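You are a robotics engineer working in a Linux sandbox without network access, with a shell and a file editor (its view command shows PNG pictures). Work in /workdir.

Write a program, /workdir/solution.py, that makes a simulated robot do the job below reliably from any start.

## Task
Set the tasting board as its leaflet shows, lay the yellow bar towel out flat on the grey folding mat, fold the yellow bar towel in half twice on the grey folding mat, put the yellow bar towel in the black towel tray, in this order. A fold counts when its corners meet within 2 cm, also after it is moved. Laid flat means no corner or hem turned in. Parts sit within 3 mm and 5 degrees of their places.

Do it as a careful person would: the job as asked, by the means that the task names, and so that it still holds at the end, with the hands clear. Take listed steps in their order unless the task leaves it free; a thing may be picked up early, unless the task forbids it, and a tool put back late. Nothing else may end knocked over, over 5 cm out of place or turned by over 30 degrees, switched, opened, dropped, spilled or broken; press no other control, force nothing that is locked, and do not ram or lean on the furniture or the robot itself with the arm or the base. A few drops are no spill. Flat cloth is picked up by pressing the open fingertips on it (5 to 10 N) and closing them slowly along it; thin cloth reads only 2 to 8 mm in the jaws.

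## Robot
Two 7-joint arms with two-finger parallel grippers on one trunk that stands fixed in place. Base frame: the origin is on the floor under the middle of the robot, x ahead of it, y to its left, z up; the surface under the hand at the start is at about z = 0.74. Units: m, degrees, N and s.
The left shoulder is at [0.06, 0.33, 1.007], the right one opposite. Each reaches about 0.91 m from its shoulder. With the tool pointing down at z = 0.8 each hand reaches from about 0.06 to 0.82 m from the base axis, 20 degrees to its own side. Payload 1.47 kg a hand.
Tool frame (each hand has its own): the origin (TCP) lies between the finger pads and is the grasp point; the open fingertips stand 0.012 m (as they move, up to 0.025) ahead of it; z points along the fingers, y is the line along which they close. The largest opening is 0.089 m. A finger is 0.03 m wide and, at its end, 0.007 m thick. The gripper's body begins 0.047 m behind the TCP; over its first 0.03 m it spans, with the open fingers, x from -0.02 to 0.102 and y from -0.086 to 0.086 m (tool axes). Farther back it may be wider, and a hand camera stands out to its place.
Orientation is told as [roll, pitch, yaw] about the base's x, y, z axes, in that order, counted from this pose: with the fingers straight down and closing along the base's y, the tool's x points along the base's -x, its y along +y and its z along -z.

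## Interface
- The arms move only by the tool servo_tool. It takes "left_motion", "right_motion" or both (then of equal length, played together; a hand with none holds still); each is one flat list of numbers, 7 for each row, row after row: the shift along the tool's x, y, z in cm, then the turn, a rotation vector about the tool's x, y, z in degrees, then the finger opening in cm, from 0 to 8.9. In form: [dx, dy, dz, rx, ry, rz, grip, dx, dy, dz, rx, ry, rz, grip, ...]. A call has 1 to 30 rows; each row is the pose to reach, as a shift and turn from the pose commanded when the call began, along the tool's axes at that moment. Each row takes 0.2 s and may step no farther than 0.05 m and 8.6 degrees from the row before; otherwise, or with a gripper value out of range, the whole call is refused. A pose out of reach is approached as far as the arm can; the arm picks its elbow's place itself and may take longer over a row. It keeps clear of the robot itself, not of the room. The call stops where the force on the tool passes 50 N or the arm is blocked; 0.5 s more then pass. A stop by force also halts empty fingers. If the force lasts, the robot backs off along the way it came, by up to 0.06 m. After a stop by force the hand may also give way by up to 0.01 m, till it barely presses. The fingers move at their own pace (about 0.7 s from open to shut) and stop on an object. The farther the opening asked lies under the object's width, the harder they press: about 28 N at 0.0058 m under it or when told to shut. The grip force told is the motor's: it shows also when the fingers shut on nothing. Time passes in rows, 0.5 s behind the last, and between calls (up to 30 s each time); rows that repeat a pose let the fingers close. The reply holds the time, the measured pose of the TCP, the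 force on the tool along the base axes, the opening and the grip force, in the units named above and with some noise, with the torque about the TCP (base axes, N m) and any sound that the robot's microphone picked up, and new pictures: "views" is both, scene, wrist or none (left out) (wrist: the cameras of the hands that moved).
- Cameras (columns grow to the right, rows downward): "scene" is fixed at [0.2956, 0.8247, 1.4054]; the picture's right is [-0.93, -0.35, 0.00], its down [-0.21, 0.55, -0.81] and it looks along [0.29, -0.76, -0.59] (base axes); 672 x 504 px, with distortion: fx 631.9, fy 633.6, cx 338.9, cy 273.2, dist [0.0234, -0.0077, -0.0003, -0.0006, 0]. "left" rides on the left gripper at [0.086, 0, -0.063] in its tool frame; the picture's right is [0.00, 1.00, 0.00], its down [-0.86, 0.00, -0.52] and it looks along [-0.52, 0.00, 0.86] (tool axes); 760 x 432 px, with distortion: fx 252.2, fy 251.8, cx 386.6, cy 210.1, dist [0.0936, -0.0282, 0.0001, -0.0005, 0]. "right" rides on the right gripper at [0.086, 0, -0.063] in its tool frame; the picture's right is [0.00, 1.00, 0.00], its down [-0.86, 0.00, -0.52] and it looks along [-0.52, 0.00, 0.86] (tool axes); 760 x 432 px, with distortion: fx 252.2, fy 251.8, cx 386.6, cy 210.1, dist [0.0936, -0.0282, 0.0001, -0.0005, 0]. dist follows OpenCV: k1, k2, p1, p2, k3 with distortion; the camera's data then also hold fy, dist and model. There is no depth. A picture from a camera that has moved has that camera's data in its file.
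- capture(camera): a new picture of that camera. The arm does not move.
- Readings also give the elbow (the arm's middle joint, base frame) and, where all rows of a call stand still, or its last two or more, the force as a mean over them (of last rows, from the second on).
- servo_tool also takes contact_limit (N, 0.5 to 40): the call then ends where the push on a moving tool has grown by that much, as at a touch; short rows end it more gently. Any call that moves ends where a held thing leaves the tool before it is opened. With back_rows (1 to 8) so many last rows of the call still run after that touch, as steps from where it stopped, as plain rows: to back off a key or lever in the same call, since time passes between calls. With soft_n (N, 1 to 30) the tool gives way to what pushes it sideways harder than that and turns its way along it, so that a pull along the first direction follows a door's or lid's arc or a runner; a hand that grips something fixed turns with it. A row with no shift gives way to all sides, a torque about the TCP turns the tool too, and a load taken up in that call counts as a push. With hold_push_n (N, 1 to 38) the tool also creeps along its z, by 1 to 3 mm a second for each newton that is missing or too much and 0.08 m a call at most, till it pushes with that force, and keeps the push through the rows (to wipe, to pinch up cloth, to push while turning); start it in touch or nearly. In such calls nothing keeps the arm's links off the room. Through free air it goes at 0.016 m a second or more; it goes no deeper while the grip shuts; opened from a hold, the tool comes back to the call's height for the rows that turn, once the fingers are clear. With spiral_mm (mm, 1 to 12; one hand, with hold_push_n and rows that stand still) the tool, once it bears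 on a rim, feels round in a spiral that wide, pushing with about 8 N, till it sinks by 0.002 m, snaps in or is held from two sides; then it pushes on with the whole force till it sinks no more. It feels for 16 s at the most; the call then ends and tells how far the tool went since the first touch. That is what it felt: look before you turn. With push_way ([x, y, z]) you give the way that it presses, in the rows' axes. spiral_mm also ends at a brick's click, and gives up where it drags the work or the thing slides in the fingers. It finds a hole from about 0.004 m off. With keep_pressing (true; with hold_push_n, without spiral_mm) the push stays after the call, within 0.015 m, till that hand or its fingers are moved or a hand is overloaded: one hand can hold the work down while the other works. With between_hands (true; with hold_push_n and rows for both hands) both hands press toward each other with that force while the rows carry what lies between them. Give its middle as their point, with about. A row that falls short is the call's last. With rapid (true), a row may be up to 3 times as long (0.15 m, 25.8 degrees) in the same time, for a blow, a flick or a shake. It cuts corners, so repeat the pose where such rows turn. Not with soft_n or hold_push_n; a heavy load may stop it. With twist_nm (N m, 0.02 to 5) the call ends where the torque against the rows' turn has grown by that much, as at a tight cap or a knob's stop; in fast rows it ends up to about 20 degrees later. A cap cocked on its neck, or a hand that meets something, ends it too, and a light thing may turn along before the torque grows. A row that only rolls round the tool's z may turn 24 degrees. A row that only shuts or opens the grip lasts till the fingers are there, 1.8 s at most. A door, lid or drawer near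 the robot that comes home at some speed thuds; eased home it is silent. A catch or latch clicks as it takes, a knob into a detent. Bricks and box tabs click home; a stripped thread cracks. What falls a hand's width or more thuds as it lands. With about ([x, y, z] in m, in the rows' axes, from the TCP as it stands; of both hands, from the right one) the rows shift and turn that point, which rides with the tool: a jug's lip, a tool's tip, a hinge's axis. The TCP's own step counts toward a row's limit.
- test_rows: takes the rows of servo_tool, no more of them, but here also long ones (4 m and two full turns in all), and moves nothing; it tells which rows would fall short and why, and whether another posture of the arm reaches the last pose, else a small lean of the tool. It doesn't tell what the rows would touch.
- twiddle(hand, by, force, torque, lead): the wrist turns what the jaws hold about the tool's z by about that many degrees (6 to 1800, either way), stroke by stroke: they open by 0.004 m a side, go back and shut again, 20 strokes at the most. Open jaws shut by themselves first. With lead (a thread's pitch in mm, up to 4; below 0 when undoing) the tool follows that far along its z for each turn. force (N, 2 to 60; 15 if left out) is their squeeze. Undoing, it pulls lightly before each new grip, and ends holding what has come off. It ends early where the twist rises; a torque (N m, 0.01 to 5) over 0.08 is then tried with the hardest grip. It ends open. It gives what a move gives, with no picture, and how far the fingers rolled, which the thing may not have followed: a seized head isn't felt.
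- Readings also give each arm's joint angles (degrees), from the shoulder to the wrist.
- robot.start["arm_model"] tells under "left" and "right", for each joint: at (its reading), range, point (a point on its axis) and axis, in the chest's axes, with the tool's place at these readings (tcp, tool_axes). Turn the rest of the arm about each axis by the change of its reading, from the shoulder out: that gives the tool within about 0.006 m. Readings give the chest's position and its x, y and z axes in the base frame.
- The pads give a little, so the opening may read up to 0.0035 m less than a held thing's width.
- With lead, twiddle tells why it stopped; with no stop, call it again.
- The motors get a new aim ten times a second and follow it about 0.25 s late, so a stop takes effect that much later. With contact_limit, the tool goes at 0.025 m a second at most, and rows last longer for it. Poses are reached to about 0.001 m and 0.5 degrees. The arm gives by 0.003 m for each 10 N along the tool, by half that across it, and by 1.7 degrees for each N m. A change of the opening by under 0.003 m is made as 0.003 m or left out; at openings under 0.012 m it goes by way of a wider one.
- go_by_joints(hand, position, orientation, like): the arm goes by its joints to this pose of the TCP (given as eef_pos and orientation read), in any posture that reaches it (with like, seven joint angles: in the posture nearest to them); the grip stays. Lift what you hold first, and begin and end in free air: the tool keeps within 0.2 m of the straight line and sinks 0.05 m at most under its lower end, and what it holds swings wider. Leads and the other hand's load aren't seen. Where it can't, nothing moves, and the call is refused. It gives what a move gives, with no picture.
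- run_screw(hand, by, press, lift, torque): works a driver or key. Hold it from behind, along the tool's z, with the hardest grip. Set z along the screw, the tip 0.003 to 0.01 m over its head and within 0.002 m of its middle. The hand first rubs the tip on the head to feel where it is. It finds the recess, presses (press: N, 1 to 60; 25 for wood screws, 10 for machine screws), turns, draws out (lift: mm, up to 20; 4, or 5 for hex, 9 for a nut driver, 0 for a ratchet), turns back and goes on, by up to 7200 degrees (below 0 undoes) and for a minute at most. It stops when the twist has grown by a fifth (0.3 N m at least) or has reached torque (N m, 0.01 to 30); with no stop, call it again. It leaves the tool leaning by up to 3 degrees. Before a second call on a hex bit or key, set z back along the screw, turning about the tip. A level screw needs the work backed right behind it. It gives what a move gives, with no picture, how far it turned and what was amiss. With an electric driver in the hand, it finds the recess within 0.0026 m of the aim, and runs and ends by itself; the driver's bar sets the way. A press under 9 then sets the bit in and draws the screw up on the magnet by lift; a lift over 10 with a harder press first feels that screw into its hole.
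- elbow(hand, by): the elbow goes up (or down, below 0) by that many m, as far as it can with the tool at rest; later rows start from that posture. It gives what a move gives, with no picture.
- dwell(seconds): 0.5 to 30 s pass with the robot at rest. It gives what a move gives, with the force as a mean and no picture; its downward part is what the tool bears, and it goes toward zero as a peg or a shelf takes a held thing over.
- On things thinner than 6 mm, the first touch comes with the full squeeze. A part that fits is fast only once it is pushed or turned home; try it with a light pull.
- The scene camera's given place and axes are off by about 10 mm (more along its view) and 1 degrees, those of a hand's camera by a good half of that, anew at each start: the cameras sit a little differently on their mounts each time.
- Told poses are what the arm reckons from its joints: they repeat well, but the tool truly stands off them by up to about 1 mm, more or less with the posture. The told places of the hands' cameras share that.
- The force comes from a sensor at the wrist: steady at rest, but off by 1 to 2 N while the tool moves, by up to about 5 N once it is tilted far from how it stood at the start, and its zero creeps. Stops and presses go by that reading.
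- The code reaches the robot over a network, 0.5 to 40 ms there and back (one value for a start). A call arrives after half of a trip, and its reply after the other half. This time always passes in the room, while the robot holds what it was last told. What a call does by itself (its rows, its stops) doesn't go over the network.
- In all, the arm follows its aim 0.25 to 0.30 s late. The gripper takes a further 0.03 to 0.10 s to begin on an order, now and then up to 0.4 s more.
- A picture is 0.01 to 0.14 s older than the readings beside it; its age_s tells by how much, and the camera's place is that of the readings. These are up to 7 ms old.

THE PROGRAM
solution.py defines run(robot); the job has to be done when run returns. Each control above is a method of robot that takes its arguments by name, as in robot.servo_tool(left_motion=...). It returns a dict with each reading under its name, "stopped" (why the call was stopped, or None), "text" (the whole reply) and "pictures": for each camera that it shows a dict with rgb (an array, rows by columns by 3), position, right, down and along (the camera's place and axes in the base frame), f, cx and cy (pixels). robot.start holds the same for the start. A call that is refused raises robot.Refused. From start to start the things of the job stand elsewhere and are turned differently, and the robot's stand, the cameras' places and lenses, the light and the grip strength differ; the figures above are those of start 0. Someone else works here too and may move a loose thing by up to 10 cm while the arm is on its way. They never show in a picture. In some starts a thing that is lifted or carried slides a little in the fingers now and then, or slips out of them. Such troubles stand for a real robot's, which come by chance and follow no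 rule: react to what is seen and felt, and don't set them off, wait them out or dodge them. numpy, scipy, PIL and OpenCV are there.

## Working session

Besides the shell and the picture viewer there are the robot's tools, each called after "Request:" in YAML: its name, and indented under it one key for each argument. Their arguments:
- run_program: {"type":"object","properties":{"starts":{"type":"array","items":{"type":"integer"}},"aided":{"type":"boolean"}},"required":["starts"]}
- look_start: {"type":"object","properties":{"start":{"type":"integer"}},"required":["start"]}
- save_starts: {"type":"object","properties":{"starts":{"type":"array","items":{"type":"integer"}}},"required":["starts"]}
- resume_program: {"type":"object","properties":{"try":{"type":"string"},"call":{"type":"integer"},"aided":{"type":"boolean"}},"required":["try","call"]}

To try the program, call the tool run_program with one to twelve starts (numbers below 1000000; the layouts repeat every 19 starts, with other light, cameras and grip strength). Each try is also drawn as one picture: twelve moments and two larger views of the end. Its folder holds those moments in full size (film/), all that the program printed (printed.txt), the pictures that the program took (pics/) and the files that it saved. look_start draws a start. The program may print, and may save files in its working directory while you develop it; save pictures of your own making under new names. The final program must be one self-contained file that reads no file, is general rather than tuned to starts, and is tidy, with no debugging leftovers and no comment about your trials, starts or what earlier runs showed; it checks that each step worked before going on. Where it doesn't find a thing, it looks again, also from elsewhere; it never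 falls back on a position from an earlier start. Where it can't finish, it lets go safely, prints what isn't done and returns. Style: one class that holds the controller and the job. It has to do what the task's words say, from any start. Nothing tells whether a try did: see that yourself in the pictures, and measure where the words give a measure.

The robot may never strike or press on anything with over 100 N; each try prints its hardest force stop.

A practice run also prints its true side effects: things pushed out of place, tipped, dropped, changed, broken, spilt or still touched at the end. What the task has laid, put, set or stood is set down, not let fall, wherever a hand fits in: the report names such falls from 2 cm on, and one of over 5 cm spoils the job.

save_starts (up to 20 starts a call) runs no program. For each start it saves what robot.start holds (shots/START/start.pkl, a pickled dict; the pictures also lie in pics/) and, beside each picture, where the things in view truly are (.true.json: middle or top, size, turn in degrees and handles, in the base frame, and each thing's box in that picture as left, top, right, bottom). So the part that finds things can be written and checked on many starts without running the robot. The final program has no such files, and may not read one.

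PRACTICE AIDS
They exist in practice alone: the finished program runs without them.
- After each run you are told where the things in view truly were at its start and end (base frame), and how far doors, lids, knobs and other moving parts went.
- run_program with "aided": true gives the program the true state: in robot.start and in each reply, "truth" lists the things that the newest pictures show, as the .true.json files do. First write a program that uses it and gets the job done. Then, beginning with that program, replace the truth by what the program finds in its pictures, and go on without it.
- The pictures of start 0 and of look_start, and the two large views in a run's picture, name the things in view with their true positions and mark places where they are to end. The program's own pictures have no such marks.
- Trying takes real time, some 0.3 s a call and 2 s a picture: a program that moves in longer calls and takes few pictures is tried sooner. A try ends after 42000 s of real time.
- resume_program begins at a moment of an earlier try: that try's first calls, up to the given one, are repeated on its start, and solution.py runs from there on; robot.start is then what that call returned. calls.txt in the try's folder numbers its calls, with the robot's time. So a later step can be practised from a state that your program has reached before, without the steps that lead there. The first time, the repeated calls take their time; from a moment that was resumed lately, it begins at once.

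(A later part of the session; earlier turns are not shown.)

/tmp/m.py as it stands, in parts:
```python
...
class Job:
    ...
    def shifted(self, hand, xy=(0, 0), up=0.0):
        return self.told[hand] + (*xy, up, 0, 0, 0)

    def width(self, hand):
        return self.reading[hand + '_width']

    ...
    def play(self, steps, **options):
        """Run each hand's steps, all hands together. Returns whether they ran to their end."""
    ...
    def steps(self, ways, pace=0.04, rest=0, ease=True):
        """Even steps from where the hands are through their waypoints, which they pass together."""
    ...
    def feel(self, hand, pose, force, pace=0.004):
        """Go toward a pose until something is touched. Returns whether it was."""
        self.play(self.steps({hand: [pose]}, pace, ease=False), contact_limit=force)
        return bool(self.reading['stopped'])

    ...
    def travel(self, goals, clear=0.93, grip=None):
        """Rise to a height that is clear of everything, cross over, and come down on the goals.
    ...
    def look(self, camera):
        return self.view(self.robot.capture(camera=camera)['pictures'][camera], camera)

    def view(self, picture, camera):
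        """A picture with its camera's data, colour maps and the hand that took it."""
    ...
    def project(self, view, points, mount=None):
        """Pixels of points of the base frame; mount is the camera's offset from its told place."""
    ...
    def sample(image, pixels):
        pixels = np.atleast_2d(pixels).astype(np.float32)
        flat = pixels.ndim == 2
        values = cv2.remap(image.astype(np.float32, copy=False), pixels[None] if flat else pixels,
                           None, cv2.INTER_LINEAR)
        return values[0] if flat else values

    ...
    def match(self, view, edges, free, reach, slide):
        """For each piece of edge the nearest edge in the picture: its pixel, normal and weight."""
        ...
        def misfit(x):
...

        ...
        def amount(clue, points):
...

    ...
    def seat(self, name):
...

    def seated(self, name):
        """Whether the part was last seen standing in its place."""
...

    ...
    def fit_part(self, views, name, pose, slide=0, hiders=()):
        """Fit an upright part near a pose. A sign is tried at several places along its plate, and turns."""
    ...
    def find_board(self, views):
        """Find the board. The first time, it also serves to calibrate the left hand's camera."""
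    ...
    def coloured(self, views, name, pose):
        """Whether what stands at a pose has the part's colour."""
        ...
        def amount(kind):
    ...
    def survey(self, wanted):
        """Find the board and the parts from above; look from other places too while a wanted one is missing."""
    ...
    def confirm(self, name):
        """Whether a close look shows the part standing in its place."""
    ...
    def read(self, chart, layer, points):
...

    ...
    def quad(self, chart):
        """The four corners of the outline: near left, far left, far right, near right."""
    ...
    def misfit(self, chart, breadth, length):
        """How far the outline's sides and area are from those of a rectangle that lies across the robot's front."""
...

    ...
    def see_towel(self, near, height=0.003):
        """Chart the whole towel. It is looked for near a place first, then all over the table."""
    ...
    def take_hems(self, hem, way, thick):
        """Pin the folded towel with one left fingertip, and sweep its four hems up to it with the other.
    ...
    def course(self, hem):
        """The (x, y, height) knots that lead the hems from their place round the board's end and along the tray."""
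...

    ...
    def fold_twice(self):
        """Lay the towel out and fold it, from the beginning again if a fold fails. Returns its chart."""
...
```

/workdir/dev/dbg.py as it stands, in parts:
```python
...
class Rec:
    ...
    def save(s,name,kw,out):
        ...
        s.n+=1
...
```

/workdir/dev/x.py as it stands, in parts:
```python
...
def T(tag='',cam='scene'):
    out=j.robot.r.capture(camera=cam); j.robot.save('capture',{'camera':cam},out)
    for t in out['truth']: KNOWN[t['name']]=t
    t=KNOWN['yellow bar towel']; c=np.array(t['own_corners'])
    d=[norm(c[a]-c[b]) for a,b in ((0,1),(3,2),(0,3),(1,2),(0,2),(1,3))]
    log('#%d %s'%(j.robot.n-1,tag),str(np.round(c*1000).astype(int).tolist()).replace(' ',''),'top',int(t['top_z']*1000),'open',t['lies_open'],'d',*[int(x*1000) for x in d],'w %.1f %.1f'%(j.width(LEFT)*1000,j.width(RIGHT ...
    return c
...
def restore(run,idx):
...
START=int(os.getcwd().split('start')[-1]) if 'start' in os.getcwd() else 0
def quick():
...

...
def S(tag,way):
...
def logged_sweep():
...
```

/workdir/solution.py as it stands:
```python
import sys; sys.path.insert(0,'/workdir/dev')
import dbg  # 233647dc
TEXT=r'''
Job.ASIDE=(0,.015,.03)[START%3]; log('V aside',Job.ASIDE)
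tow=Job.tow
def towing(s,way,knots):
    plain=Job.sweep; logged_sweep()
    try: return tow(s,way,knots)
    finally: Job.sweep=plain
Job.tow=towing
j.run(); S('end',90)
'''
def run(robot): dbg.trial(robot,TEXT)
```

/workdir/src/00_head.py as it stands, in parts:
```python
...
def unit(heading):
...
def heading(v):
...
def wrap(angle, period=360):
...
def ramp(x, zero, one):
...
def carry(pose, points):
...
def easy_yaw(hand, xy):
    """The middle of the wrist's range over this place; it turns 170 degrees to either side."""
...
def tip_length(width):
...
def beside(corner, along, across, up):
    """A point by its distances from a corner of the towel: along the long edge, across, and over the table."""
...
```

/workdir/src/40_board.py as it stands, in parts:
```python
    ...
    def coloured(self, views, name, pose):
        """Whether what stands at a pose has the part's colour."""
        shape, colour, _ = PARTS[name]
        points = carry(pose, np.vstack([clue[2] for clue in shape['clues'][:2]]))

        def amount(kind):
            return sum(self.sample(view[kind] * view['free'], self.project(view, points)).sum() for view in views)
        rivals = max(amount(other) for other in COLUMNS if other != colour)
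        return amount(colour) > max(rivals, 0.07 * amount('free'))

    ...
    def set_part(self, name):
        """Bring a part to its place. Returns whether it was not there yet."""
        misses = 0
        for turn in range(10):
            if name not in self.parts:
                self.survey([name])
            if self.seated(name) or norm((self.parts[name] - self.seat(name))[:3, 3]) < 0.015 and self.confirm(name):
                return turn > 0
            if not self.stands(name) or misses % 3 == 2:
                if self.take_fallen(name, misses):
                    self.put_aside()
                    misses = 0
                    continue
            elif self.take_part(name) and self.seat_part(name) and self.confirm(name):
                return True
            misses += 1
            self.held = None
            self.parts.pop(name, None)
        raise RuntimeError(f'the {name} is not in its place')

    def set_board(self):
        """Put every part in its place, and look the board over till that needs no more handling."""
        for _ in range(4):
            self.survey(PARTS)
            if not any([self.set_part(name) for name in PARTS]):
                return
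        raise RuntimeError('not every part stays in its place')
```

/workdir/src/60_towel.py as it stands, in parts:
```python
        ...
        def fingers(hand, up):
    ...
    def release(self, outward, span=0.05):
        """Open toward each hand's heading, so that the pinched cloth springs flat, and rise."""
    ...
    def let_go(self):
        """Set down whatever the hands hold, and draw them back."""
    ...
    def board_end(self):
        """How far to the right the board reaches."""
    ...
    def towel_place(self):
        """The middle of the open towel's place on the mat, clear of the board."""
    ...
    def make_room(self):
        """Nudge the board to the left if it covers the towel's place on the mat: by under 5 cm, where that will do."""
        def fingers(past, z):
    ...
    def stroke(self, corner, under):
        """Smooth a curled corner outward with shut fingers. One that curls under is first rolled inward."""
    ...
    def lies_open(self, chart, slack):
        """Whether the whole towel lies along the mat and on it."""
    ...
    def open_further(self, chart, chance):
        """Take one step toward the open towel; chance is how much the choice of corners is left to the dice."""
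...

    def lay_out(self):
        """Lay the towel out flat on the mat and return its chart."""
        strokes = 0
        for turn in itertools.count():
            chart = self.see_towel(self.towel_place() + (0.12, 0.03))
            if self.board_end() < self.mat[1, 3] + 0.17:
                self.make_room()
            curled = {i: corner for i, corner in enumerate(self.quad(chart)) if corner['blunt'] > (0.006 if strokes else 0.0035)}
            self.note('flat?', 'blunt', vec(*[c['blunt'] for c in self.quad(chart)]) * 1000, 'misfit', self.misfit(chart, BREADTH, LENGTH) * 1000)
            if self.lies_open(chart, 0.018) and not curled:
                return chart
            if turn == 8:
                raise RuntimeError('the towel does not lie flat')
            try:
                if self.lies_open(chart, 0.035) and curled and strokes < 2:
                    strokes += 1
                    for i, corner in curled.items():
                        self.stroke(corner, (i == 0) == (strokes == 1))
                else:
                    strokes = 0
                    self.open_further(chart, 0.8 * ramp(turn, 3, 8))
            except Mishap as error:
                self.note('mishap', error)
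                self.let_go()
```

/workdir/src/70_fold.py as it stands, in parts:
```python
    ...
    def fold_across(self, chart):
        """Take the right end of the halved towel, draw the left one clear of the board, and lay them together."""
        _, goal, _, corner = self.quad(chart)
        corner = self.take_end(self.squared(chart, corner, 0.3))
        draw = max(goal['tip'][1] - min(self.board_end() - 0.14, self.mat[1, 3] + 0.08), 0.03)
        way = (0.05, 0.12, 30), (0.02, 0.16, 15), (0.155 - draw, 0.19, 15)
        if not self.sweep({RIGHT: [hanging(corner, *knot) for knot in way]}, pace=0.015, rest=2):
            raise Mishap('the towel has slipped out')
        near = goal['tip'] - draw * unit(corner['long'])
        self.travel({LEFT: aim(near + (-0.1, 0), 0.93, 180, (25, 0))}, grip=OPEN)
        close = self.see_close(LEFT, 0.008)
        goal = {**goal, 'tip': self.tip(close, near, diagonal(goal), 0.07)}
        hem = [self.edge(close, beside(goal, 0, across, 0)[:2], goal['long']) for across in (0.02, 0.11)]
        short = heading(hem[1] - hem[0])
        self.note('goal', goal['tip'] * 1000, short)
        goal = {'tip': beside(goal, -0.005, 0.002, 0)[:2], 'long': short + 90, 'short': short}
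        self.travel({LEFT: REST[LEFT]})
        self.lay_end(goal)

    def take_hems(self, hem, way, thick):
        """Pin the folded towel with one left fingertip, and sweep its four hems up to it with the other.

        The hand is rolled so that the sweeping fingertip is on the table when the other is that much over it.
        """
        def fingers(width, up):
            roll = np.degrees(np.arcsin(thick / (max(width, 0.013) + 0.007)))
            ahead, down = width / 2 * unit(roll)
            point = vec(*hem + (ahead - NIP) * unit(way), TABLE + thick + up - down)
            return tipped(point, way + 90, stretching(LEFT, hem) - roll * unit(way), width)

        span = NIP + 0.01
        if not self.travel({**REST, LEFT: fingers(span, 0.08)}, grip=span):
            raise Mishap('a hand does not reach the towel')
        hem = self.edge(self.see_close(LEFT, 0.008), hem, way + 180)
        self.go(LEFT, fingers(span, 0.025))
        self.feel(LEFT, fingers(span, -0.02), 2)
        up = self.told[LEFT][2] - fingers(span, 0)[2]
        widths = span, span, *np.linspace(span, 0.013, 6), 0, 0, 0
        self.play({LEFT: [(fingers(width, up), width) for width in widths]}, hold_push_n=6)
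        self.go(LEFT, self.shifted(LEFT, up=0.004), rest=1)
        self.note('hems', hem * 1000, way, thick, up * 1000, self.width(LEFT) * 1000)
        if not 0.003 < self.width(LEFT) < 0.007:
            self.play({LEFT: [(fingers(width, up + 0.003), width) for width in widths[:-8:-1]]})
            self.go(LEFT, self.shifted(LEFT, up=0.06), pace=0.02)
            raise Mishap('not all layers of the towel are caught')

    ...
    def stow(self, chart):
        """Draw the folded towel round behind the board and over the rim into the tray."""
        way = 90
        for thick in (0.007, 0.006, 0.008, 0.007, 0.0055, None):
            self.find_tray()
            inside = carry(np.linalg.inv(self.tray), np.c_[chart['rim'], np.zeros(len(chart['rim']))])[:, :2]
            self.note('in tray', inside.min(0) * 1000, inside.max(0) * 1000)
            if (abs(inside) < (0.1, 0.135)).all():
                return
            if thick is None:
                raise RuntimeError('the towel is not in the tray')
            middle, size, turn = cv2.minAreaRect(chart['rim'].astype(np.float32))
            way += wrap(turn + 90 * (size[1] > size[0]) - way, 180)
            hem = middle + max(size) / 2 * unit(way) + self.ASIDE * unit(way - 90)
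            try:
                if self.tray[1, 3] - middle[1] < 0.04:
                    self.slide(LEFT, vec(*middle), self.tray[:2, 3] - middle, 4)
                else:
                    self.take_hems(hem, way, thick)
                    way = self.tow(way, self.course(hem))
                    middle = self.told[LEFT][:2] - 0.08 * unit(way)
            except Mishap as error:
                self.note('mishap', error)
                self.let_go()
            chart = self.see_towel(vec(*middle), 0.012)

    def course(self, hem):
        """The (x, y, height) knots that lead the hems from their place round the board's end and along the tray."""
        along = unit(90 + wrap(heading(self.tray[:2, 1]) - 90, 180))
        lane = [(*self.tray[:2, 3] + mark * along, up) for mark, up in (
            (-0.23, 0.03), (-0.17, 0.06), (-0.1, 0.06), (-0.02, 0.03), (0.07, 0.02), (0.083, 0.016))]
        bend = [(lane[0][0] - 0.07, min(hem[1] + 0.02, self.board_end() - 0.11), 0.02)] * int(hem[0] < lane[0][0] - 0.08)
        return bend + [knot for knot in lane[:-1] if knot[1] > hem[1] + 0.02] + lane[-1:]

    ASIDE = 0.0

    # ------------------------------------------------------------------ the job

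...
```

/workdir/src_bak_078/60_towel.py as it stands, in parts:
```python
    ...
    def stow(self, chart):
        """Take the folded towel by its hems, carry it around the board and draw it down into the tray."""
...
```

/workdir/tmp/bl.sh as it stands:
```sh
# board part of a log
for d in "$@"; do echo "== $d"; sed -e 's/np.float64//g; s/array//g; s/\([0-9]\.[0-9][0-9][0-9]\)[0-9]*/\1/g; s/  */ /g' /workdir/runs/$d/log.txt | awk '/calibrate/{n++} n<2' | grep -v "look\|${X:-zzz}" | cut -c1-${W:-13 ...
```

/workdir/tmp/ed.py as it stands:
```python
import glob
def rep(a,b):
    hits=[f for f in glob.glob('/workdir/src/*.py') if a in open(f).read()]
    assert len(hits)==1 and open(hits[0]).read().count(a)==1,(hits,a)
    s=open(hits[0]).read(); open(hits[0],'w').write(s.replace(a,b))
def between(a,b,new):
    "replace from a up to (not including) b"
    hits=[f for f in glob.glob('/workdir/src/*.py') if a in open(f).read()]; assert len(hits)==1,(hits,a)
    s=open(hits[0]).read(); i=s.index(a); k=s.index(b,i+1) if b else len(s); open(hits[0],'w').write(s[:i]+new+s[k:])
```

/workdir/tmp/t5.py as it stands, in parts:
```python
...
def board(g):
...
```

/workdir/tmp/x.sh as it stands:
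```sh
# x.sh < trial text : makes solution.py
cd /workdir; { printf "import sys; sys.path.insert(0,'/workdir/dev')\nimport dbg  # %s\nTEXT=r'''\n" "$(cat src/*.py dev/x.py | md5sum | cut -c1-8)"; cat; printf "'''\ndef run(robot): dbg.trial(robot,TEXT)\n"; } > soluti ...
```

```bash
cd /workdir; tail -32 runs/115_start423/log.txt | cut -c1-150 | grep -v "look left" ; python tmp/mv.py 115_start423 | tr ';' '\n' | tail -12; grep -v "taut\|calibrate\|corners\| take \| held \| gap \| set " runs/115_start417/log.txt | awk '/flat\?/{if(!n++)print p} n&&n<5{print} {p=$0}' | sed 's/np.float64//g' | cut -c1-260 | awk '!/look/||/open 0.9|open 1|open 0.8/' | head -24
```

```text
  t215 held shaker 0.997 [0.366 0.173 0.126]
  t218 gap shaker 9.277 [-0.4, 0.0, -0.6]
  t219 held shaker 0.994 [ 0.126  0.063 -0.079]
  t224 gap shaker -0.742 [-0.3, 0.0, 0.5]
  t230 set shaker 0.633 [0.302 0.625]
  t277 search purple cup 0.36 [0.381 0.109 0.763] [0.407 0.483 0.775]
  t301 search purple cup 0.289 [0.822 0.225 0.801] [-0.597 -0.22  -0.771]
PRINT Not done: set the tasting board; lay out and fold the towel; put the towel in the tray (cannot find the purple cup).
#211 S end [622  -3 742] al [ 119  -21 -150   53] lat [ 30 -35 -30  34] z [1 3 3 2] max 275 w 88.8 60.0 F [-0.3 -0.2 -0.1] tray [0, 0]
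 #0128 le tasting cup [145 -35  31]
 #0136 le tasting cup [  0   0 -19]
 #0147 cocoa shaker [ 117 -385   35]
 #0160 cocoa shaker [  1   0 -24]
 #0176 tasting board [-10  34   0]
 #0176 ge tasting cup [-13  31   0]
 #0176 ange name sign [-13  34   0]
 #0176 en tasting cup [-10  31   0]
 #0176 reen name sign [-11  34   0]
 #0176 le tasting cup [-6 32  0]
 #0176 rple name sign [-8 35  0]
 #0176 cocoa shaker [-5 35  0]
  t456 flat? blunt [ 0.198 -0.784  0.389 35.891] misfit [ -60.202 -134.688    2.298 -275.845    8.602]
  t456 pair {'worth': (0.6538988442420961), 'hem': 'short', 'order': ('left', 'right'), 'draw': array([-0.,  0.]), 'short': 'right', 'yaws': {'left': ((191.46055221557617), (225.0)), 'right': ((-238.08013916015625), (-225.0))}} [array([0.636, 0.156]), array([0
  t473 flat? blunt [ 0.198  0.198  0.394 35.891] misfit [ -62.32  -136.928   -1.739 -270.689    9.631]
  t473 pair {'worth': (0.8281954962015152), 'hem': 'short', 'order': ('left', 'right'), 'draw': array([-0.,  0.]), 'short': None, 'yaws': {'left': ((191.56512069702148), (225.0)), 'right': ((-237.71270751953125), (-225.0))}} [array([0.603, 0.137]), array([0.66
  t483 corner left [0.603 0.137] [array([0.604, 0.139])]
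  t491 gather [2.1]
  t498 corner right [0.666 0.001] [array([0.666, 0.005])]
  t505 gather [3.1]
#297 look right [[258,3,741],[269,-254,755],[661,-263,742],[665,9,743]] top 755 open 0.98 d 257 272 407 392 482 475
#299 look right [[258,3,741],[269,-254,755],[661,-263,742],[665,9,743]] top 755 open 0.98 d 257 272 407 392 482 475
  t537 flat? blunt [ 4.141 -1.515  2.727  4.141] misfit [ 133.166 -140.115  122.696 -147.125   12.928]
  t537 pair {'worth': (2.5144422352367934), 'hem': 'long', 'order': ('right', 'left'), 'draw': array([-0., -0.]), 'short': None, 'yaws': {'left': ((134.5404831513226), (225.0)), 'right': ((-134.3308259942413), (-45.0))}} [array([0.663, 0.006]), array([0.26 , 0
#302 look right [[258,3,741],[269,-254,755],[661,-263,742],[665,9,743]] top 755 open 0.98 d 257 272 407 392 482 475
  t541 corner right [0.26  0.004] [array([0.26 , 0.001])]
  t549 gather [2.1]
#309 look left [[287,-23,768],[264,-247,755],[658,-263,742],[666,8,743]] top 774 open 0.97 d 225 271 381 394 442 476
  t555 corner left [0.663 0.006] [array([0.665, 0.006])]
  t563 gather [2.3]
#324 look right [[283,-305,741],[540,-301,755],[559,96,742],[296,93,748]] top 755 open 1.0 d 257 263 398 397 486 463
#326 look right [[283,-305,741],[540,-301,755],[559,96,742],[296,93,748]] top 755 open 1.0 d 257 263 398 397 486 463
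  t591 flat? blunt [10.517  0.621  2.724  3.449] misfit [ -6.172  -9.049  -9.491 -11.828  18.753]
#335 look right [[280,-301,741],[539,-294,755],[554,103,742],[289,100,750]] top 755 open 1.0 d 259 265 401 397 488 466
#337 look right [[280,-301,741],[539,-294,755],[554,103,742],[289,100,750]] top 755 open 1.0 d 259 265 401 397 488 466
```

```bash
cd /workdir; grep -n "look left" runs/115_start423/log.txt | tail -18 | cut -d' ' -f1 | cut -d: -f2 | tr '\n' ' '; grep "^#33[5-9]\|^#3[45]\|t6[0-7]" runs/115_start417/log.txt | cut -c1-150 | head -12; python tmp/pics.py /tmp/a.png 2 1 100,0,660,432 115_start423:180,184 115_start417:337,351 2>&1 | tail -1
```

```text
#169 #171 #176 #179 #181 #183 #185 #187 #189 #191 #194 #196 #198 #200 #202 #204 #206 #208   t63 gap orange sign 0.016 [0.1, 0.2, 0.3]
  t456 pair {'worth': np.float64(0.6538988442420961), 'hem': 'short', 'order': ('left', 'right'), 'draw': array([-0.,  0.]), 'short': 'right', 'yaws':
  t473 pair {'worth': np.float64(0.8281954962015152), 'hem': 'short', 'order': ('left', 'right'), 'draw': array([-0.,  0.]), 'short': None, 'yaws': {'
  t537 pair {'worth': np.float64(2.5144422352367934), 'hem': 'long', 'order': ('right', 'left'), 'draw': array([-0., -0.]), 'short': None, 'yaws': {'l
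#335 look right [[280,-301,741],[539,-294,755],[554,103,742],[289,100,750]] top 755 open 1.0 d 259 265 401 397 488 466
#337 look right [[280,-301,741],[539,-294,755],[554,103,742],[289,100,750]] top 755 open 1.0 d 259 265 401 397 488 466
  t614 flat? blunt [11.212  2.727  3.426  2.727] misfit [ -3.471 -10.061  -8.632  -7.665  17.947]
#346 look right [[280,-301,741],[539,-294,755],[554,103,742],[284,105,746]] top 755 open 1.0 d 259 270 406 397 488 473
#348 look right [[280,-301,741],[539,-294,755],[554,103,742],[284,105,746]] top 755 open 1.0 d 259 270 406 397 488 473
  t636 flat? blunt [2.031 2.726 2.726 2.726] misfit [ -0.335 -10.827  -7.463  -4.356  15.008]
#350 look left [[280,-301,741],[539,-294,755],[554,103,742],[284,105,746]] top 755 open 1.0 d 259 270 406 397 488 473
#351 look right [[280,-301,741],[539,-294,755],[554,103,742],[284,105,746]] top 755 open 1.0 d 259 270 406 397 488 473
KeyError: 'camera'
```

```bash
cd /workdir; python tmp/pics.py /tmp/a.png 2 1 100,0,660,432 115_start423:181,183 115_start417:348,351 2>&1 | tail -1
```

```text
(no output)
```

View /tmp/a.png

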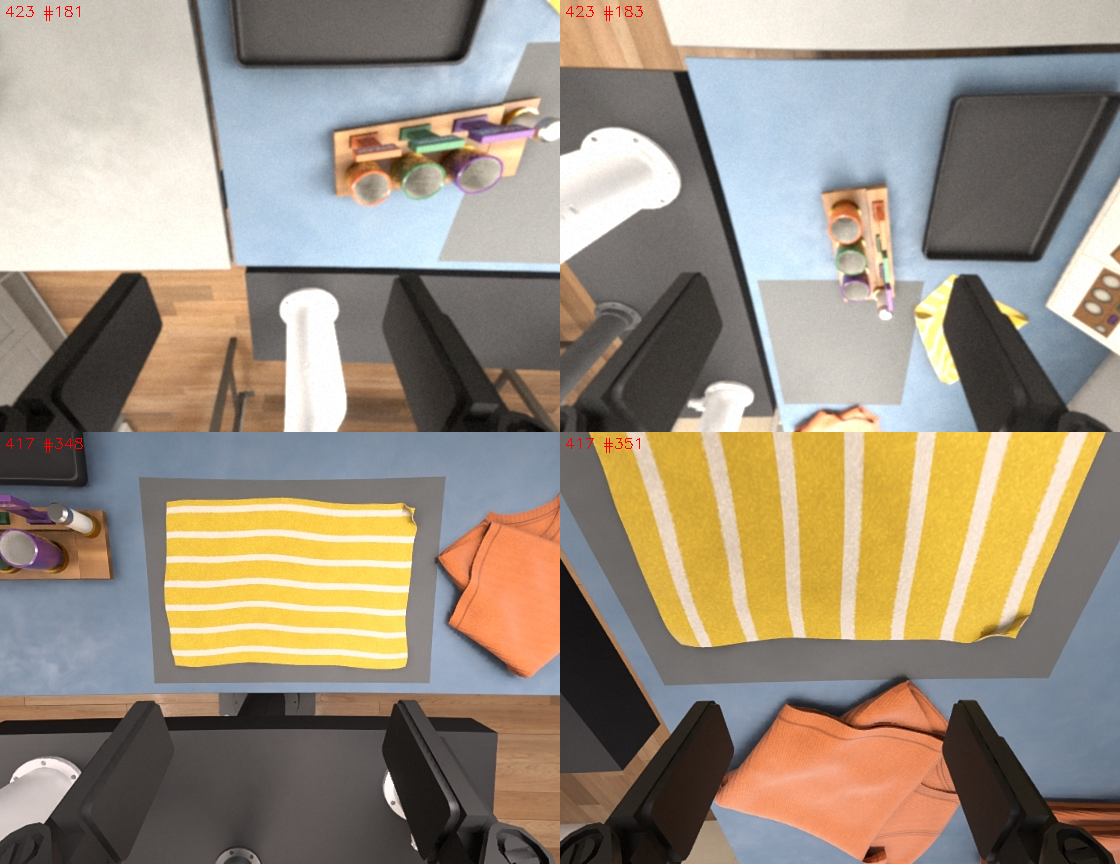

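```bash
cd /workdir; cat > tmp/rp.py <<'E'
import pickle,glob,numpy as np
np.set_printoptions(precision=3,suppress=True,linewidth=200)
src=''.join(open(f).read() for f in sorted(glob.glob('/workdir/src/*.py')))
g={}; exec(src,g); globals().update(g); Job.note=lambda s,*a:print(*a)
class R: pass
def load(run,idxs):
    d='/workdir/runs/'+run; r=R(); r.start=pickle.load(open(glob.glob(d+'/rec/0000*')[0],'rb'))[2]; j=Job(r); views=[]
    j.__dict__.update(pickle.load(open(d+'/rec/state_%04d.pkl'%idxs[-1],'rb')))
    for i in idxs:
        k=i
        while not any(w in glob.glob(d+'/rec/%04d*'%k)[0] for w in('servo','joints','elbow','start.')): k-=1
        j.reading=pickle.load(open(glob.glob(d+'/rec/%04d*'%k)[0],'rb'))[2]
        n,kw,o=pickle.load(open(glob.glob(d+'/rec/%04d*'%i)[0],'rb')); v=j.view(o['pictures'][kw['camera']],kw['camera']); v['truth']=o.get('truth'); views.append(v)
    return j,views
E
python - <<'E'
exec(open('/workdir/tmp/rp.py').read())
j,views=load('115_start423',[176,179,181,183])
print(j.find_board(views),j.board[:2,3],heading(j.board[:2,0]))
for name in PARTS:
    shape,colour,_=PARTS[name]; pts=carry(j.seat(name),np.vstack([c[2] for c in shape['clues'][:2]]))
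    am={k:round(float(sum(j.sample(v[k]*v['free'],j.project(v,pts)).sum() for v in views))) for k in ('orange','green','purple','free')}
    print(name,j.coloured(views,name,j.seat(name)),am,round(j.fit_part(views,name,j.seat(name))[1],2))
E
grep -n "look right" runs/115_start417/log.txt | sed -n 7,12p | cut -c1-100; grep -B1 "corner right" runs/115_start4{17,19,20,21}/log.txt | grep look | cut -c1-40
```

```text
True [0.412 0.178] -81.64683850420478
orange sign True {'orange': 49, 'green': 0, 'purple': 0, 'free': 72} 0.73
green sign True {'orange': 0, 'green': 53, 'purple': 0, 'free': 72} 0.75
purple sign True {'orange': 0, 'green': 0, 'purple': 47, 'free': 72} 0.68
orange cup True {'orange': 156, 'green': 0, 'purple': 0, 'free': 264} 0.55
green cup True {'orange': 2, 'green': 53, 'purple': 0, 'free': 264} 0.55
purple cup False {'orange': 25, 'green': 0, 'purple': 24, 'free': 264} 0.62
shaker True {'orange': 0, 'green': 0, 'purple': 3, 'free': 264} 0.63
127:#266 look right [[603,141,741],[666,0,743],[659,-130,743],[596,73,742]] top 765 open 0.43 d 154 
128:#268 look right [[603,141,741],[666,0,743],[659,-130,743],[596,73,742]] top 765 open 0.43 d 154 
135:#279 look right [[605,111,758],[668,2,743],[659,-129,743],[602,73,757]] top 767 open 0.42 d 126 
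139:#297 look right [[258,3,741],[269,-254,755],[661,-263,742],[665,9,743]] top 755 open 0.98 d 257 
140:#299 look right [[258,3,741],[269,-254,755],[661,-263,742],[665,9,743]] top 755 open 0.98 d 257 
144:#302 look right [[258,3,741],[269,-254,755],[661,-263,742],[665,9,743]] top 755 open 0.98 d 257 
runs/115_start417/log.txt-#279 look righ
runs/115_start417/log.txt-#302 look righ
runs/115_start417/log.txt-#369 look righ
runs/115_start417/log.txt-#403 look righ
runs/115_start417/log.txt-#447 look righ
runs/115_start417/log.txt-#500 look righ
runs/115_start419/log.txt-#213 look righ
runs/115_start419/log.txt-#236 look righ
runs/115_start420/log.txt-#203 look righ
runs/115_start420/log.txt-#222 look righ
runs/115_start421/log.txt-#240 look righ
runs/115_start421/log.txt-#262 look righ
```

```bash
cd /workdir/tmp; python - <<'E'
from ed import *
rep("        return amount(colour) > max(rivals, 0.07 * amount('free'))","        return amount(colour) > max(0.4 * rivals, 0.05 * amount('free'))")
rep('''            if name not in self.parts:
                self.survey([name])
            if self.seated''','''            if name not in self.parts and not self.confirm(name) and name not in self.parts:
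                self.survey([name])
            if self.seated''')
rep("            self.survey(PARTS)\n","            self.survey([name for name in PARTS if not self.seated(name)])\n")
E
cd ..; for r in 412 413 414 415 416 417 418 419 420 421 422; do echo -n "$r "; grep "gather" runs/115_start$r/log.txt | head -4 | awk '{printf "%s ",$3}'; awk '/taut/{t++} t==1&&/look/{print; exit}' runs/115_start$r/log.txt | cut -c1-85;  done; python tmp/pics.py /tmp/a.png 2 1 100,0,660,432 115_start417:279,299 115_start420:203,219 2>&1 | tail -1
```

```text
412 [2.0] [2.8] [2.0] [2.8] #205 look right [[259,3,741],[272,-251,760],[658,-270,744],[671,-2,742]] top 760 open
413 [0.0] [0.0] [0.0] [2.7] #239 look right [[253,-20,741],[267,-279,752],[664,-274,742],[659,-2,743]] top 755 op
414 [2.3] [3.1] [2.3] [2.9] #240 look right [[259,-8,741],[269,-266,755],[661,-280,743],[671,-11,741]] top 755 op
415 [1.9] [2.4] [1.9] [2.9] #394 look right [[256,-23,741],[264,-280,752],[659,-286,743],[667,-17,743]] top 752 o
416 [2.0] [2.3] [2.3] [2.6] #214 look right [[256,-21,741],[265,-280,751],[661,-285,741],[668,-15,742]] top 751 o
417 [2.1] [3.1] [2.1] [2.3] #297 look right [[258,3,741],[269,-254,755],[661,-263,742],[665,9,743]] top 755 open 
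418 [2.1] [2.1] [2.1] [3.2] #211 look right [[299,-65,741],[305,-325,752],[700,-333,743],[707,-64,744]] top 752 o
419 [2.1] [2.3] [2.1] [2.3] #233 look right [[245,-50,741],[269,-302,759],[660,-297,742],[657,-27,743]] top 759 o
420 [2.0] [2.5] [2.0] [2.7] #219 look right [[255,-43,741],[252,-294,755],[634,-332,741],[654,-63,741]] top 758 o
421 [2.0] [2.9] [2.0] [2.9] #259 look right [[256,-15,741],[270,-271,760],[662,-280,742],[665,-10,742]] top 760 o
422 [2.3] [2.7] [2.1] [2.7] #216 look right [[301,-17,741],[308,-279,752],[705,-281,742],[710,-12,742]] top 752 o
```

View /tmp/a.png

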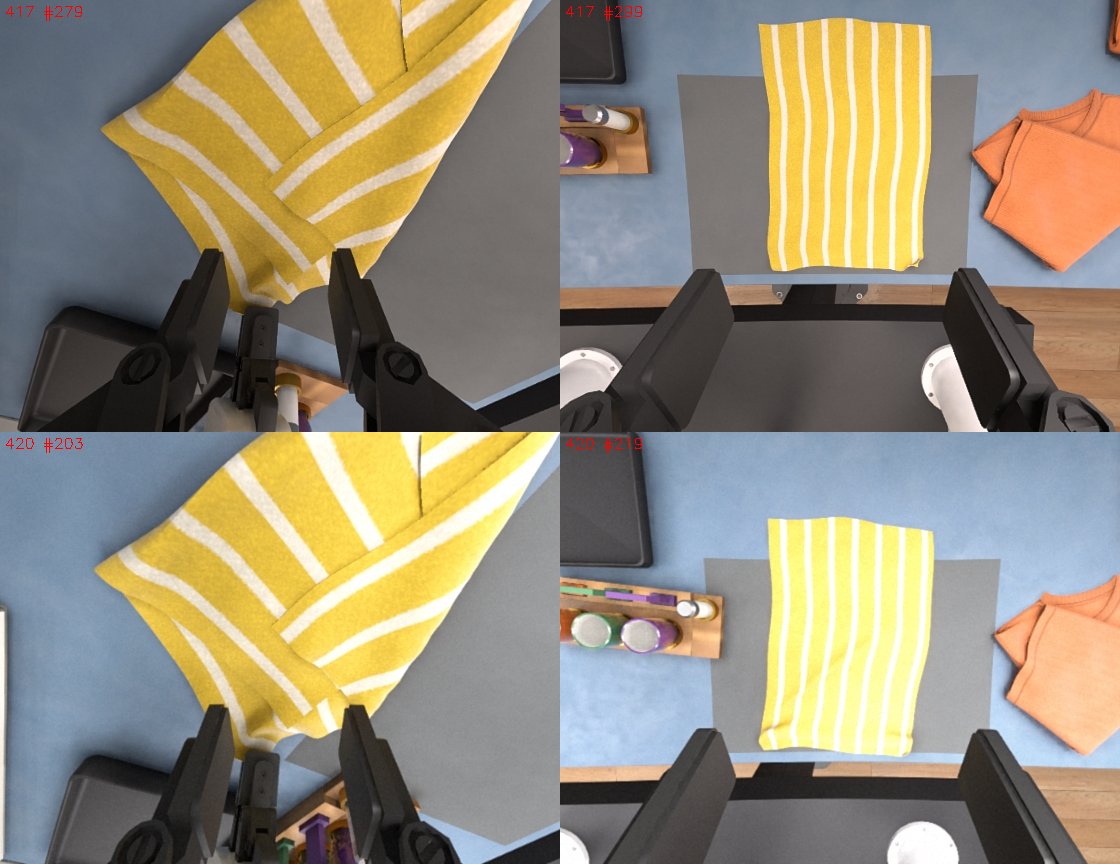

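```bash
cd /workdir; cat >> dev/x.py <<'E'
def Z(tag):
    out=j.robot.r.capture(camera='scene'); j.robot.save('capture',{'camera':'scene'},out)
    c=np.array([t for t in out['truth'] if 'own_corners' in t and 'towel' in t['name']][0]['own_corners'])
    log('#%d Z %s'%(j.robot.n-1,tag),str(np.round((c-(0,0,TABLE))*1000).astype(int).tolist()).replace(' ',''),'d',*[int(norm(c[a]-c[b])*1000) for a,b in ((0,1),(3,2),(0,3),(1,2),(0,2),(1,3))])
    return c
def over(hand,tip,inward,width,turn=0):
    yaw=easy_yaw(hand,tip)+wrap(inward+90+turn-easy_yaw(hand,tip),180)
    return lambda depth,up,w=width,side=0: aim(tip+depth*unit(inward)+side*unit(inward+90),TABLE+tip_length(w)+up,yaw)
def peek(hand,f):
    j.go(hand,f(.01,.07),rest=1); j.look(hand)
def iron(hand,tip,inward,force,depth=.012,secs=3):
    f=over(hand,tip,inward,0); j.travel({hand:f(.05,.06)},clear=0,grip=0)
    j.go(hand,f(.05,.006),pace=.02); j.go(hand,f(depth,.006),pace=.006); j.feel(hand,f(depth,-.01),3)
    j.play({hand:[(j.told[hand],0)]*int(secs*5)},hold_push_n=force); j.go(hand,j.shifted(hand,up=.03),pace=.01); peek(hand,f)
def rub(hand,tip,inward,force,start=.05,end=-.01):
    f=over(hand,tip,inward,0); j.travel({hand:f(start,.06)},clear=0,grip=0)
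    j.go(hand,f(start,.01),pace=.02); j.feel(hand,f(start,-.01),2); up=j.told[hand][2]-f(0,0)[2]
    j.play(j.steps({hand:[f(end,up)]},pace=.004),hold_push_n=force); j.go(hand,j.shifted(hand,up=.03),pace=.01); peek(hand,f)
def spreadf(hand,tip,inward,force,pin=.045,w0=.015,w1=.06):
    "the inner finger pins, the outer one strokes outward"
    f=over(hand,tip,inward,w0); j.travel({hand:f(pin-w0/2,.06)},clear=0,grip=w0)
    j.go(hand,f(pin-w0/2+.02,.008),f(pin-w0/2,.008),pace=.01); j.feel(hand,f(pin-w0/2,-.01),2); up=j.told[hand][2]-f(0,0)[2]
    j.play({hand:[(f(pin-w/2,up,w),w) for w in (w0,w0,*np.linspace(w0,w1,10),w1)]},hold_push_n=force); j.go(hand,j.shifted(hand,up=.03),pace=.01); peek(hand,f)
E
sh tmp/x.sh <<'E'
restore('111_start406',118)
c=Z('start'); tip=c[1,:2]+(.003,-.006); inward=135
f=over(RIGHT,tip,inward,0); j.travel({RIGHT:f(.01,.07)},grip=0); j.look(RIGHT)
iron(RIGHT,tip,inward,10); Z('iron')
iron(RIGHT,tip,inward,25,.018,6); Z('iron25')
spreadf(RIGHT,tip,inward,4); c=Z('spread')
rub(RIGHT,tip,inward,3); Z('rub')
tip=c[0,:2]+(-.003,-.003); inward=45
f=over(RIGHT,tip,inward,0); j.travel({RIGHT:f(.01,.07)},grip=0); j.look(RIGHT)
spreadf(RIGHT,tip,inward,4); c=Z('spread A')
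iron(RIGHT,tip,inward,25,.018,6); Z('iron25 A')
E
```

```text
(no output)
```

Request:
resume_program:
  try: "111_start406"
  call: 118
  aided: true

```text
start 406: the program ran to its end; ended at 343 s after 56 calls; force stops 0; side effects: none; picture: runs/116_start406/film.png
truly, at the start (base frame, m): tasting board middle [0.421, 0.279, 0.752], turned -91.0 degrees; orange tasting cup middle [0.309, 0.239, 0.766], turned 108.0 degrees; orange name sign middle [0.333, 0.335, 0.78], turned -93.0 degrees; green tasting cup middle [0.313, 0.411, 0.766], turned 69.0 degrees; green name sign middle [0.232, 0.25, 0.78], turned 50.0 degrees; purple tasting cup middle [0.257, 0.324, 0.766], turned 100.0 degrees; purple name sign middle [0.232, 0.141, 0.78], turned 171.0 degrees; cocoa shaker middle [0.306, 0.132, 0.769], turned -51.0 degrees; yellow bar towel middle [0.601, -0.068, 0.744], its own corners [[0.566, 0.121, 0.741], [0.628, -0.02, 0.743], [0.617, -0.151, 0.744], [0.56, 0.055, 0.742]], 44% lying open; grey folding mat top [0.37, -0.15, 0.74], turned 90.0 degrees; black towel tray inside top [0.62, 0.305, 0.744], turned 90.0 degrees; black towel tray middle [0.62, 0.305, 0.752], turned -90.0 degrees; valve rod middle [0.55, 0.75, 0.781], turned -90.0 degrees; short post middle [0.475, 0.775, 0.779], turned 90.0 degrees; valve stand middle [0.55, 0.75, 0.753], turned 90.0 degrees
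truly, at the end (base frame, m): tasting board middle [0.421, 0.279, 0.752], turned -91.0 degrees; orange tasting cup middle [0.309, 0.239, 0.766], turned 108.0 degrees; orange name sign middle [0.333, 0.335, 0.78], turned -93.0 degrees; green tasting cup middle [0.313, 0.411, 0.766], turned 69.0 degrees; green name sign middle [0.232, 0.25, 0.78], turned 50.0 degrees; purple tasting cup middle [0.257, 0.324, 0.766], turned 100.0 degrees; purple name sign middle [0.232, 0.141, 0.78], turned 171.0 degrees; cocoa shaker middle [0.306, 0.132, 0.769], turned -51.0 degrees; yellow bar towel middle [0.422, -0.211, 0.741], its own corners [[0.291, -0.423, 0.753], [0.561, -0.414, 0.751], [0.542, -0.007, 0.743], [0.275, -0.019, 0.741]], 100% lying open; grey folding mat top [0.37, -0.15, 0.74], turned 90.0 degrees; black towel tray inside top [0.62, 0.305, 0.744], turned 90.0 degrees; orange t-shirt middle [0.36, -0.555, 0.749], its own corners (two of the hem, then the upper outer ends) [[0.388, -0.539, 0.748], [0.466, -0.461, 0.755], [0.44, -0.779, 0.741], [0.461, -0.488, 0.748]], the middle of its top edge [0.484, -0.524, 0.742], 46% lying open
```

```bash
cd /workdir; grep " Z \|Error\|!!" runs/116_start406/log.txt; L=$(grep "look right" runs/116_start406/log.txt | cut -d' ' -f1 | tr -d '#' | tr '\n' ',' | sed 's/,$//'); echo $L; python tmp/pics.py /tmp/a.png 4 1.3 280,100,480,300 116_start406:$L 2>&1 | tail -1
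```

```text
#1 Z start [[227,-348,16],[486,-343,15],[508,52,3],[238,62,1]] d 259 270 410 395 489 475
#12 Z iron [[227,-348,16],[494,-354,10],[508,52,3],[238,62,1]] d 267 270 410 406 489 488
#21 Z iron25 [[230,-349,16],[496,-354,10],[507,52,3],[238,61,1]] d 266 269 410 406 487 488
#29 Z spread [[249,-379,11],[517,-375,11],[516,32,3],[249,32,1]] d 268 267 411 407 490 487
#37 Z rub [[292,-423,15],[561,-414,11],[542,-7,3],[275,-19,1]] d 269 267 404 407 485 487
#47 Z spread A [[291,-423,13],[561,-414,11],[542,-7,3],[275,-19,1]] d 270 267 404 407 485 487
#56 Z iron25 A [[291,-423,13],[561,-414,11],[542,-7,3],[275,-19,1]] d 270 267 404 407 485 487
3,11,20,28,36,39,46,55
```

View /tmp/a.png

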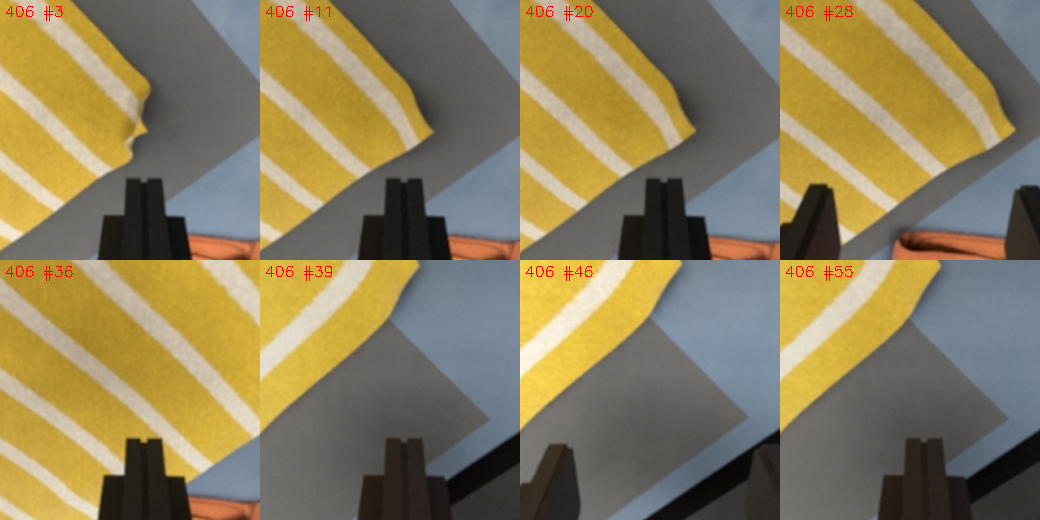

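```bash
cd /workdir; for f in $(grep -l "pleat" runs/*/log.txt | tail -8); do echo "== $f"; grep -A3 "pleat" $f | grep -v look | cut -c1-170 | head -8; done; python - <<'E'
import glob,pickle,re,numpy as np
for d in sorted(glob.glob('/workdir/runs/115*')):
    L=open(d+'/log.txt').read().split('\n')
    for i,l in enumerate(L):
        if ' hems ' in l:
            k=int(re.match(r'#(\d+)',[x for x in L[:i] if 'look' in x][-1]).group(1))
            o=[pickle.load(open(glob.glob(d+'/rec/%04d*'%(k+n))[0],'rb'))[2] for n in (1,2,3,4)]
            print(d[-3:],l.split()[-3:],[ (x['left_force'],x['left_ft_torque']) for x in o[:3]],[round(x['left_eef_pos'][2]*1000,1) for x in o[1:3]],[x['left_width'] for x in o[2:]]); break
E
```

```text
== runs/098_start386/log.txt
P 98 pleat
{'tip': array([ 0.444, -0.32 ]), 'way': -85.96229076385498}
pleat d 0.02 lean 16.732 edge [ 444. -317.] -86 moved -3 up 9.4 W 1.9
#9 nipped [ 480 -122  741] [[9,-1,3],[0,2,0],[-6,-2,2],[-3,0,0]] max 15 w 1.9 44.8
#12 towed 62 [ 598 -128  741] [[-6,9,5],[-2,-2,0],[6,-4,2],[2,-4,0]] max 17 w 1.9 44.8
#14 towed 87 [654  15 741] [[-16,22,0],[1,-8,1],[9,-6,3],[5,-8,1]] max 37 w 1.9 44.8
412 ['0.007', '-0.057', '3.2'] [([0.2, 0.2, 0.5], [-0.04, 0.01, 0.0]), ([0.2, 0.4, 1.0], [-0.01, 0.01, 0.0]), ([0.4, 1.4, 4.6], [-0.07, 0.06, -0.03])] [768.6, 769.4] [0.0064, 0.0032]
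413 ['0.007', '-0.857', '4.6'] [([-0.2, 0.3, 0.9], [-0.01, -0.02, 0.01]), ([-0.2, 0.3, 1.2], [0.01, -0.02, 0.0]), ([-0.5, 1.2, 4.0], [-0.01, -0.02, 0.01])] [767.8, 768.3] [0.0053, 0.0046]
414 ['0.007', '-0.757', '2.9'] [([-0.4, 0.2, -0.4], [-0.04, -0.05, 0.0]), ([-0.2, 0.6, 0.1], [-0.07, -0.06, 0.01]), ([-0.6, 2.1, 6.4], [-0.14, 0.0, -0.01])] [767.9, 768.9] [0.0031, 0.0029]
415 ['0.007', '-0.857', '5.3'] [([-0.1, 0.5, 0.4], [-0.1, 0.0, 0.01]), ([-0.2, 0.1, 0.8], [-0.03, -0.03, 0.03]), ([-0.5, 1.6, 4.5], [-0.13, -0.01, 0.03])] [767.8, 768.3] [0.0065, 0.0053]
416 ['0.007', '-0.757', '3.3'] [([-0.2, -0.1, 0.0], [0.01, -0.03, 0.02]), ([0.1, -0.2, -0.2], [0.04, 0.02, 0.0]), ([-0.1, 0.9, 4.0], [-0.02, 0.01, 0.0])] [767.9, 768.8] [0.0063, 0.0033]
418 ['0.007', '-0.557', '3.5'] [([0.4, -0.4, 0.2], [0.09, 0.06, 0.0]), ([0.7, -0.2, 0.0], [0.05, 0.14, -0.02]), ([0.5, 0.7, 4.3], [0.03, 0.08, -0.03])] [768.1, 768.7] [0.0063, 0.0035]
419 ['0.007', '-0.457', '3.6'] [([-0.4, -0.6, 0.2], [0.1, -0.05, 0.0]), ([-0.3, -0.6, 0.1], [0.09, -0.05, 0.01]), ([-1.0, 0.9, 4.7], [-0.04, -0.06, 0.02])] [768.2, 769.2] [0.0061, 0.0036]
420 ['0.007', '-0.657', '3.5'] [([-0.4, -0.4, 0.4], [0.09, -0.03, 0.03]), ([-0.4, -0.4, 0.7], [0.09, -0.05, 0.03]), ([-0.1, 0.8, 5.1], [0.09, 0.04, 0.01])] [768.0, 769.0] [0.0065, 0.0035]
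421 ['0.007', '-0.757', '1.6'] [([0.1, -0.2, 0.3], [0.04, 0.03, -0.03]), ([0.0, 0.2, 0.6], [0.01, 0.02, -0.02]), ([-0.3, 0.5, 4.8], [0.05, 0.06, -0.06])] [767.9, 768.7] [0.0016, 0.0016]
422 ['0.007', '-0.557', '4.0'] [([-0.2, -0.9, 0.1], [0.12, -0.08, 0.0]), ([-0.2, -0.8, -0.1], [0.09, -0.07, 0.0]), ([-0.1, 0.2, 5.0], [0.08, -0.04, -0.02])] [768.1, 767.7] [0.0048, 0.004]
```

```bash
cd /workdir/tmp; python - <<'E'
from ed import *
between("    def lay_out(self):",None,'''    def lay_out(self):
        """Lay the towel out flat on the mat and return its chart.

        A pinched corner stays curled, which hardly shows from above if it stands up, so those on the right are always stroked.
        """
        strokes = 0
        for turn in itertools.count():
            chart = self.see_towel(self.towel_place() + (0.12, 0.03))
            if self.board_end() < self.mat[1, 3] + 0.17:
                self.make_room()
            curled = {i: corner for i, corner in enumerate(self.quad(chart))
                      if corner['blunt'] > (0.0035, 0.006, 0.012)[strokes] or i > 1 and not strokes}
            self.note('flat?', 'blunt', vec(*[c['blunt'] for c in self.quad(chart)]) * 1000, 'misfit', self.misfit(chart, BREADTH, LENGTH) * 1000)
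            if self.lies_open(chart, 0.018) and not curled:
                return chart
            if turn == 11:
                raise RuntimeError('the towel does not lie flat')
            try:
                if self.lies_open(chart, 0.035) and curled and strokes < 2:
                    strokes += 1
                    for i, corner in curled.items():
                        self.stroke(corner, (i == 0) == (strokes == 1))
                else:
                    strokes = 0
                    self.open_further(chart, 0.8 * ramp(turn, 3, 8))
            except Mishap as error:
                self.note('mishap', error)
                self.let_go()
''')
rep("beside(goal, -0.005, 0.002, 0)","beside(goal, 0.002, 0.002, 0)")
rep(" + self.ASIDE * unit(way - 90)","")
rep("    ASIDE = 0.0\n\n","")
rep("lane = [(*self.tray[:2, 3] + mark * along, up)","lane = [(*self.tray[:2, 3] + (0.008, 0) + mark * along, up)")
rep("""        self.go(LEFT, self.shifted(LEFT, up=0.004), rest=1)
        self.note('hems', hem * 1000, way, thick, up * 1000, self.width(LEFT) * 1000)
""","""        first = self.width(LEFT)
        self.go(LEFT, self.shifted(LEFT, 0.015 * unit(way), 0.004), pace=0.005, rest=1)
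        self.note('hems', hem * 1000, way, thick * 1000, up * 1000, first * 1000, self.width(LEFT) * 1000)
""")
rep("""            self.play({LEFT: [(fingers(width, up + 0.003), width) for width in widths[:-8:-1]]})
            self.go(LEFT, self.shifted(LEFT, up=0.06), pace=0.02)
            raise Mishap('not all""","""            self.release({LEFT: way}, span)
            raise Mishap('not all""")
rep("if not 0.003 < self.width(LEFT) < 0.007:","if not 0.003 < self.width(LEFT) < 0.009:")
rep("self.take_hems(hem, way, thick)","self.take_hems(hem, way, self.THICK or thick)")
rep("    def course(self, hem):","    THICK = 0\n\n    def course(self, hem):")
E
cd ..; tail -c 300 src/60_towel.py | head -3; sh tmp/x.sh <<'E'
NIP,Job.THICK=((.034,.005),(.034,.0065),(.042,.005),(.042,.0065))[START%4]; log('V',NIP,Job.THICK)
quick(); chart=j.fold_twice(); S('folded',90)
tow=Job.tow
def towing(s,way,knots):
    plain=Job.sweep; logged_sweep()
    try: return tow(s,way,knots)
    finally: Job.sweep=plain
Job.tow=towing
try: j.stow(chart)
finally: S('end',90)
E
```

```text
                    self.stroke(corner, (i == 0) == (strokes == 1))
                else:
                    strokes = 0
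```

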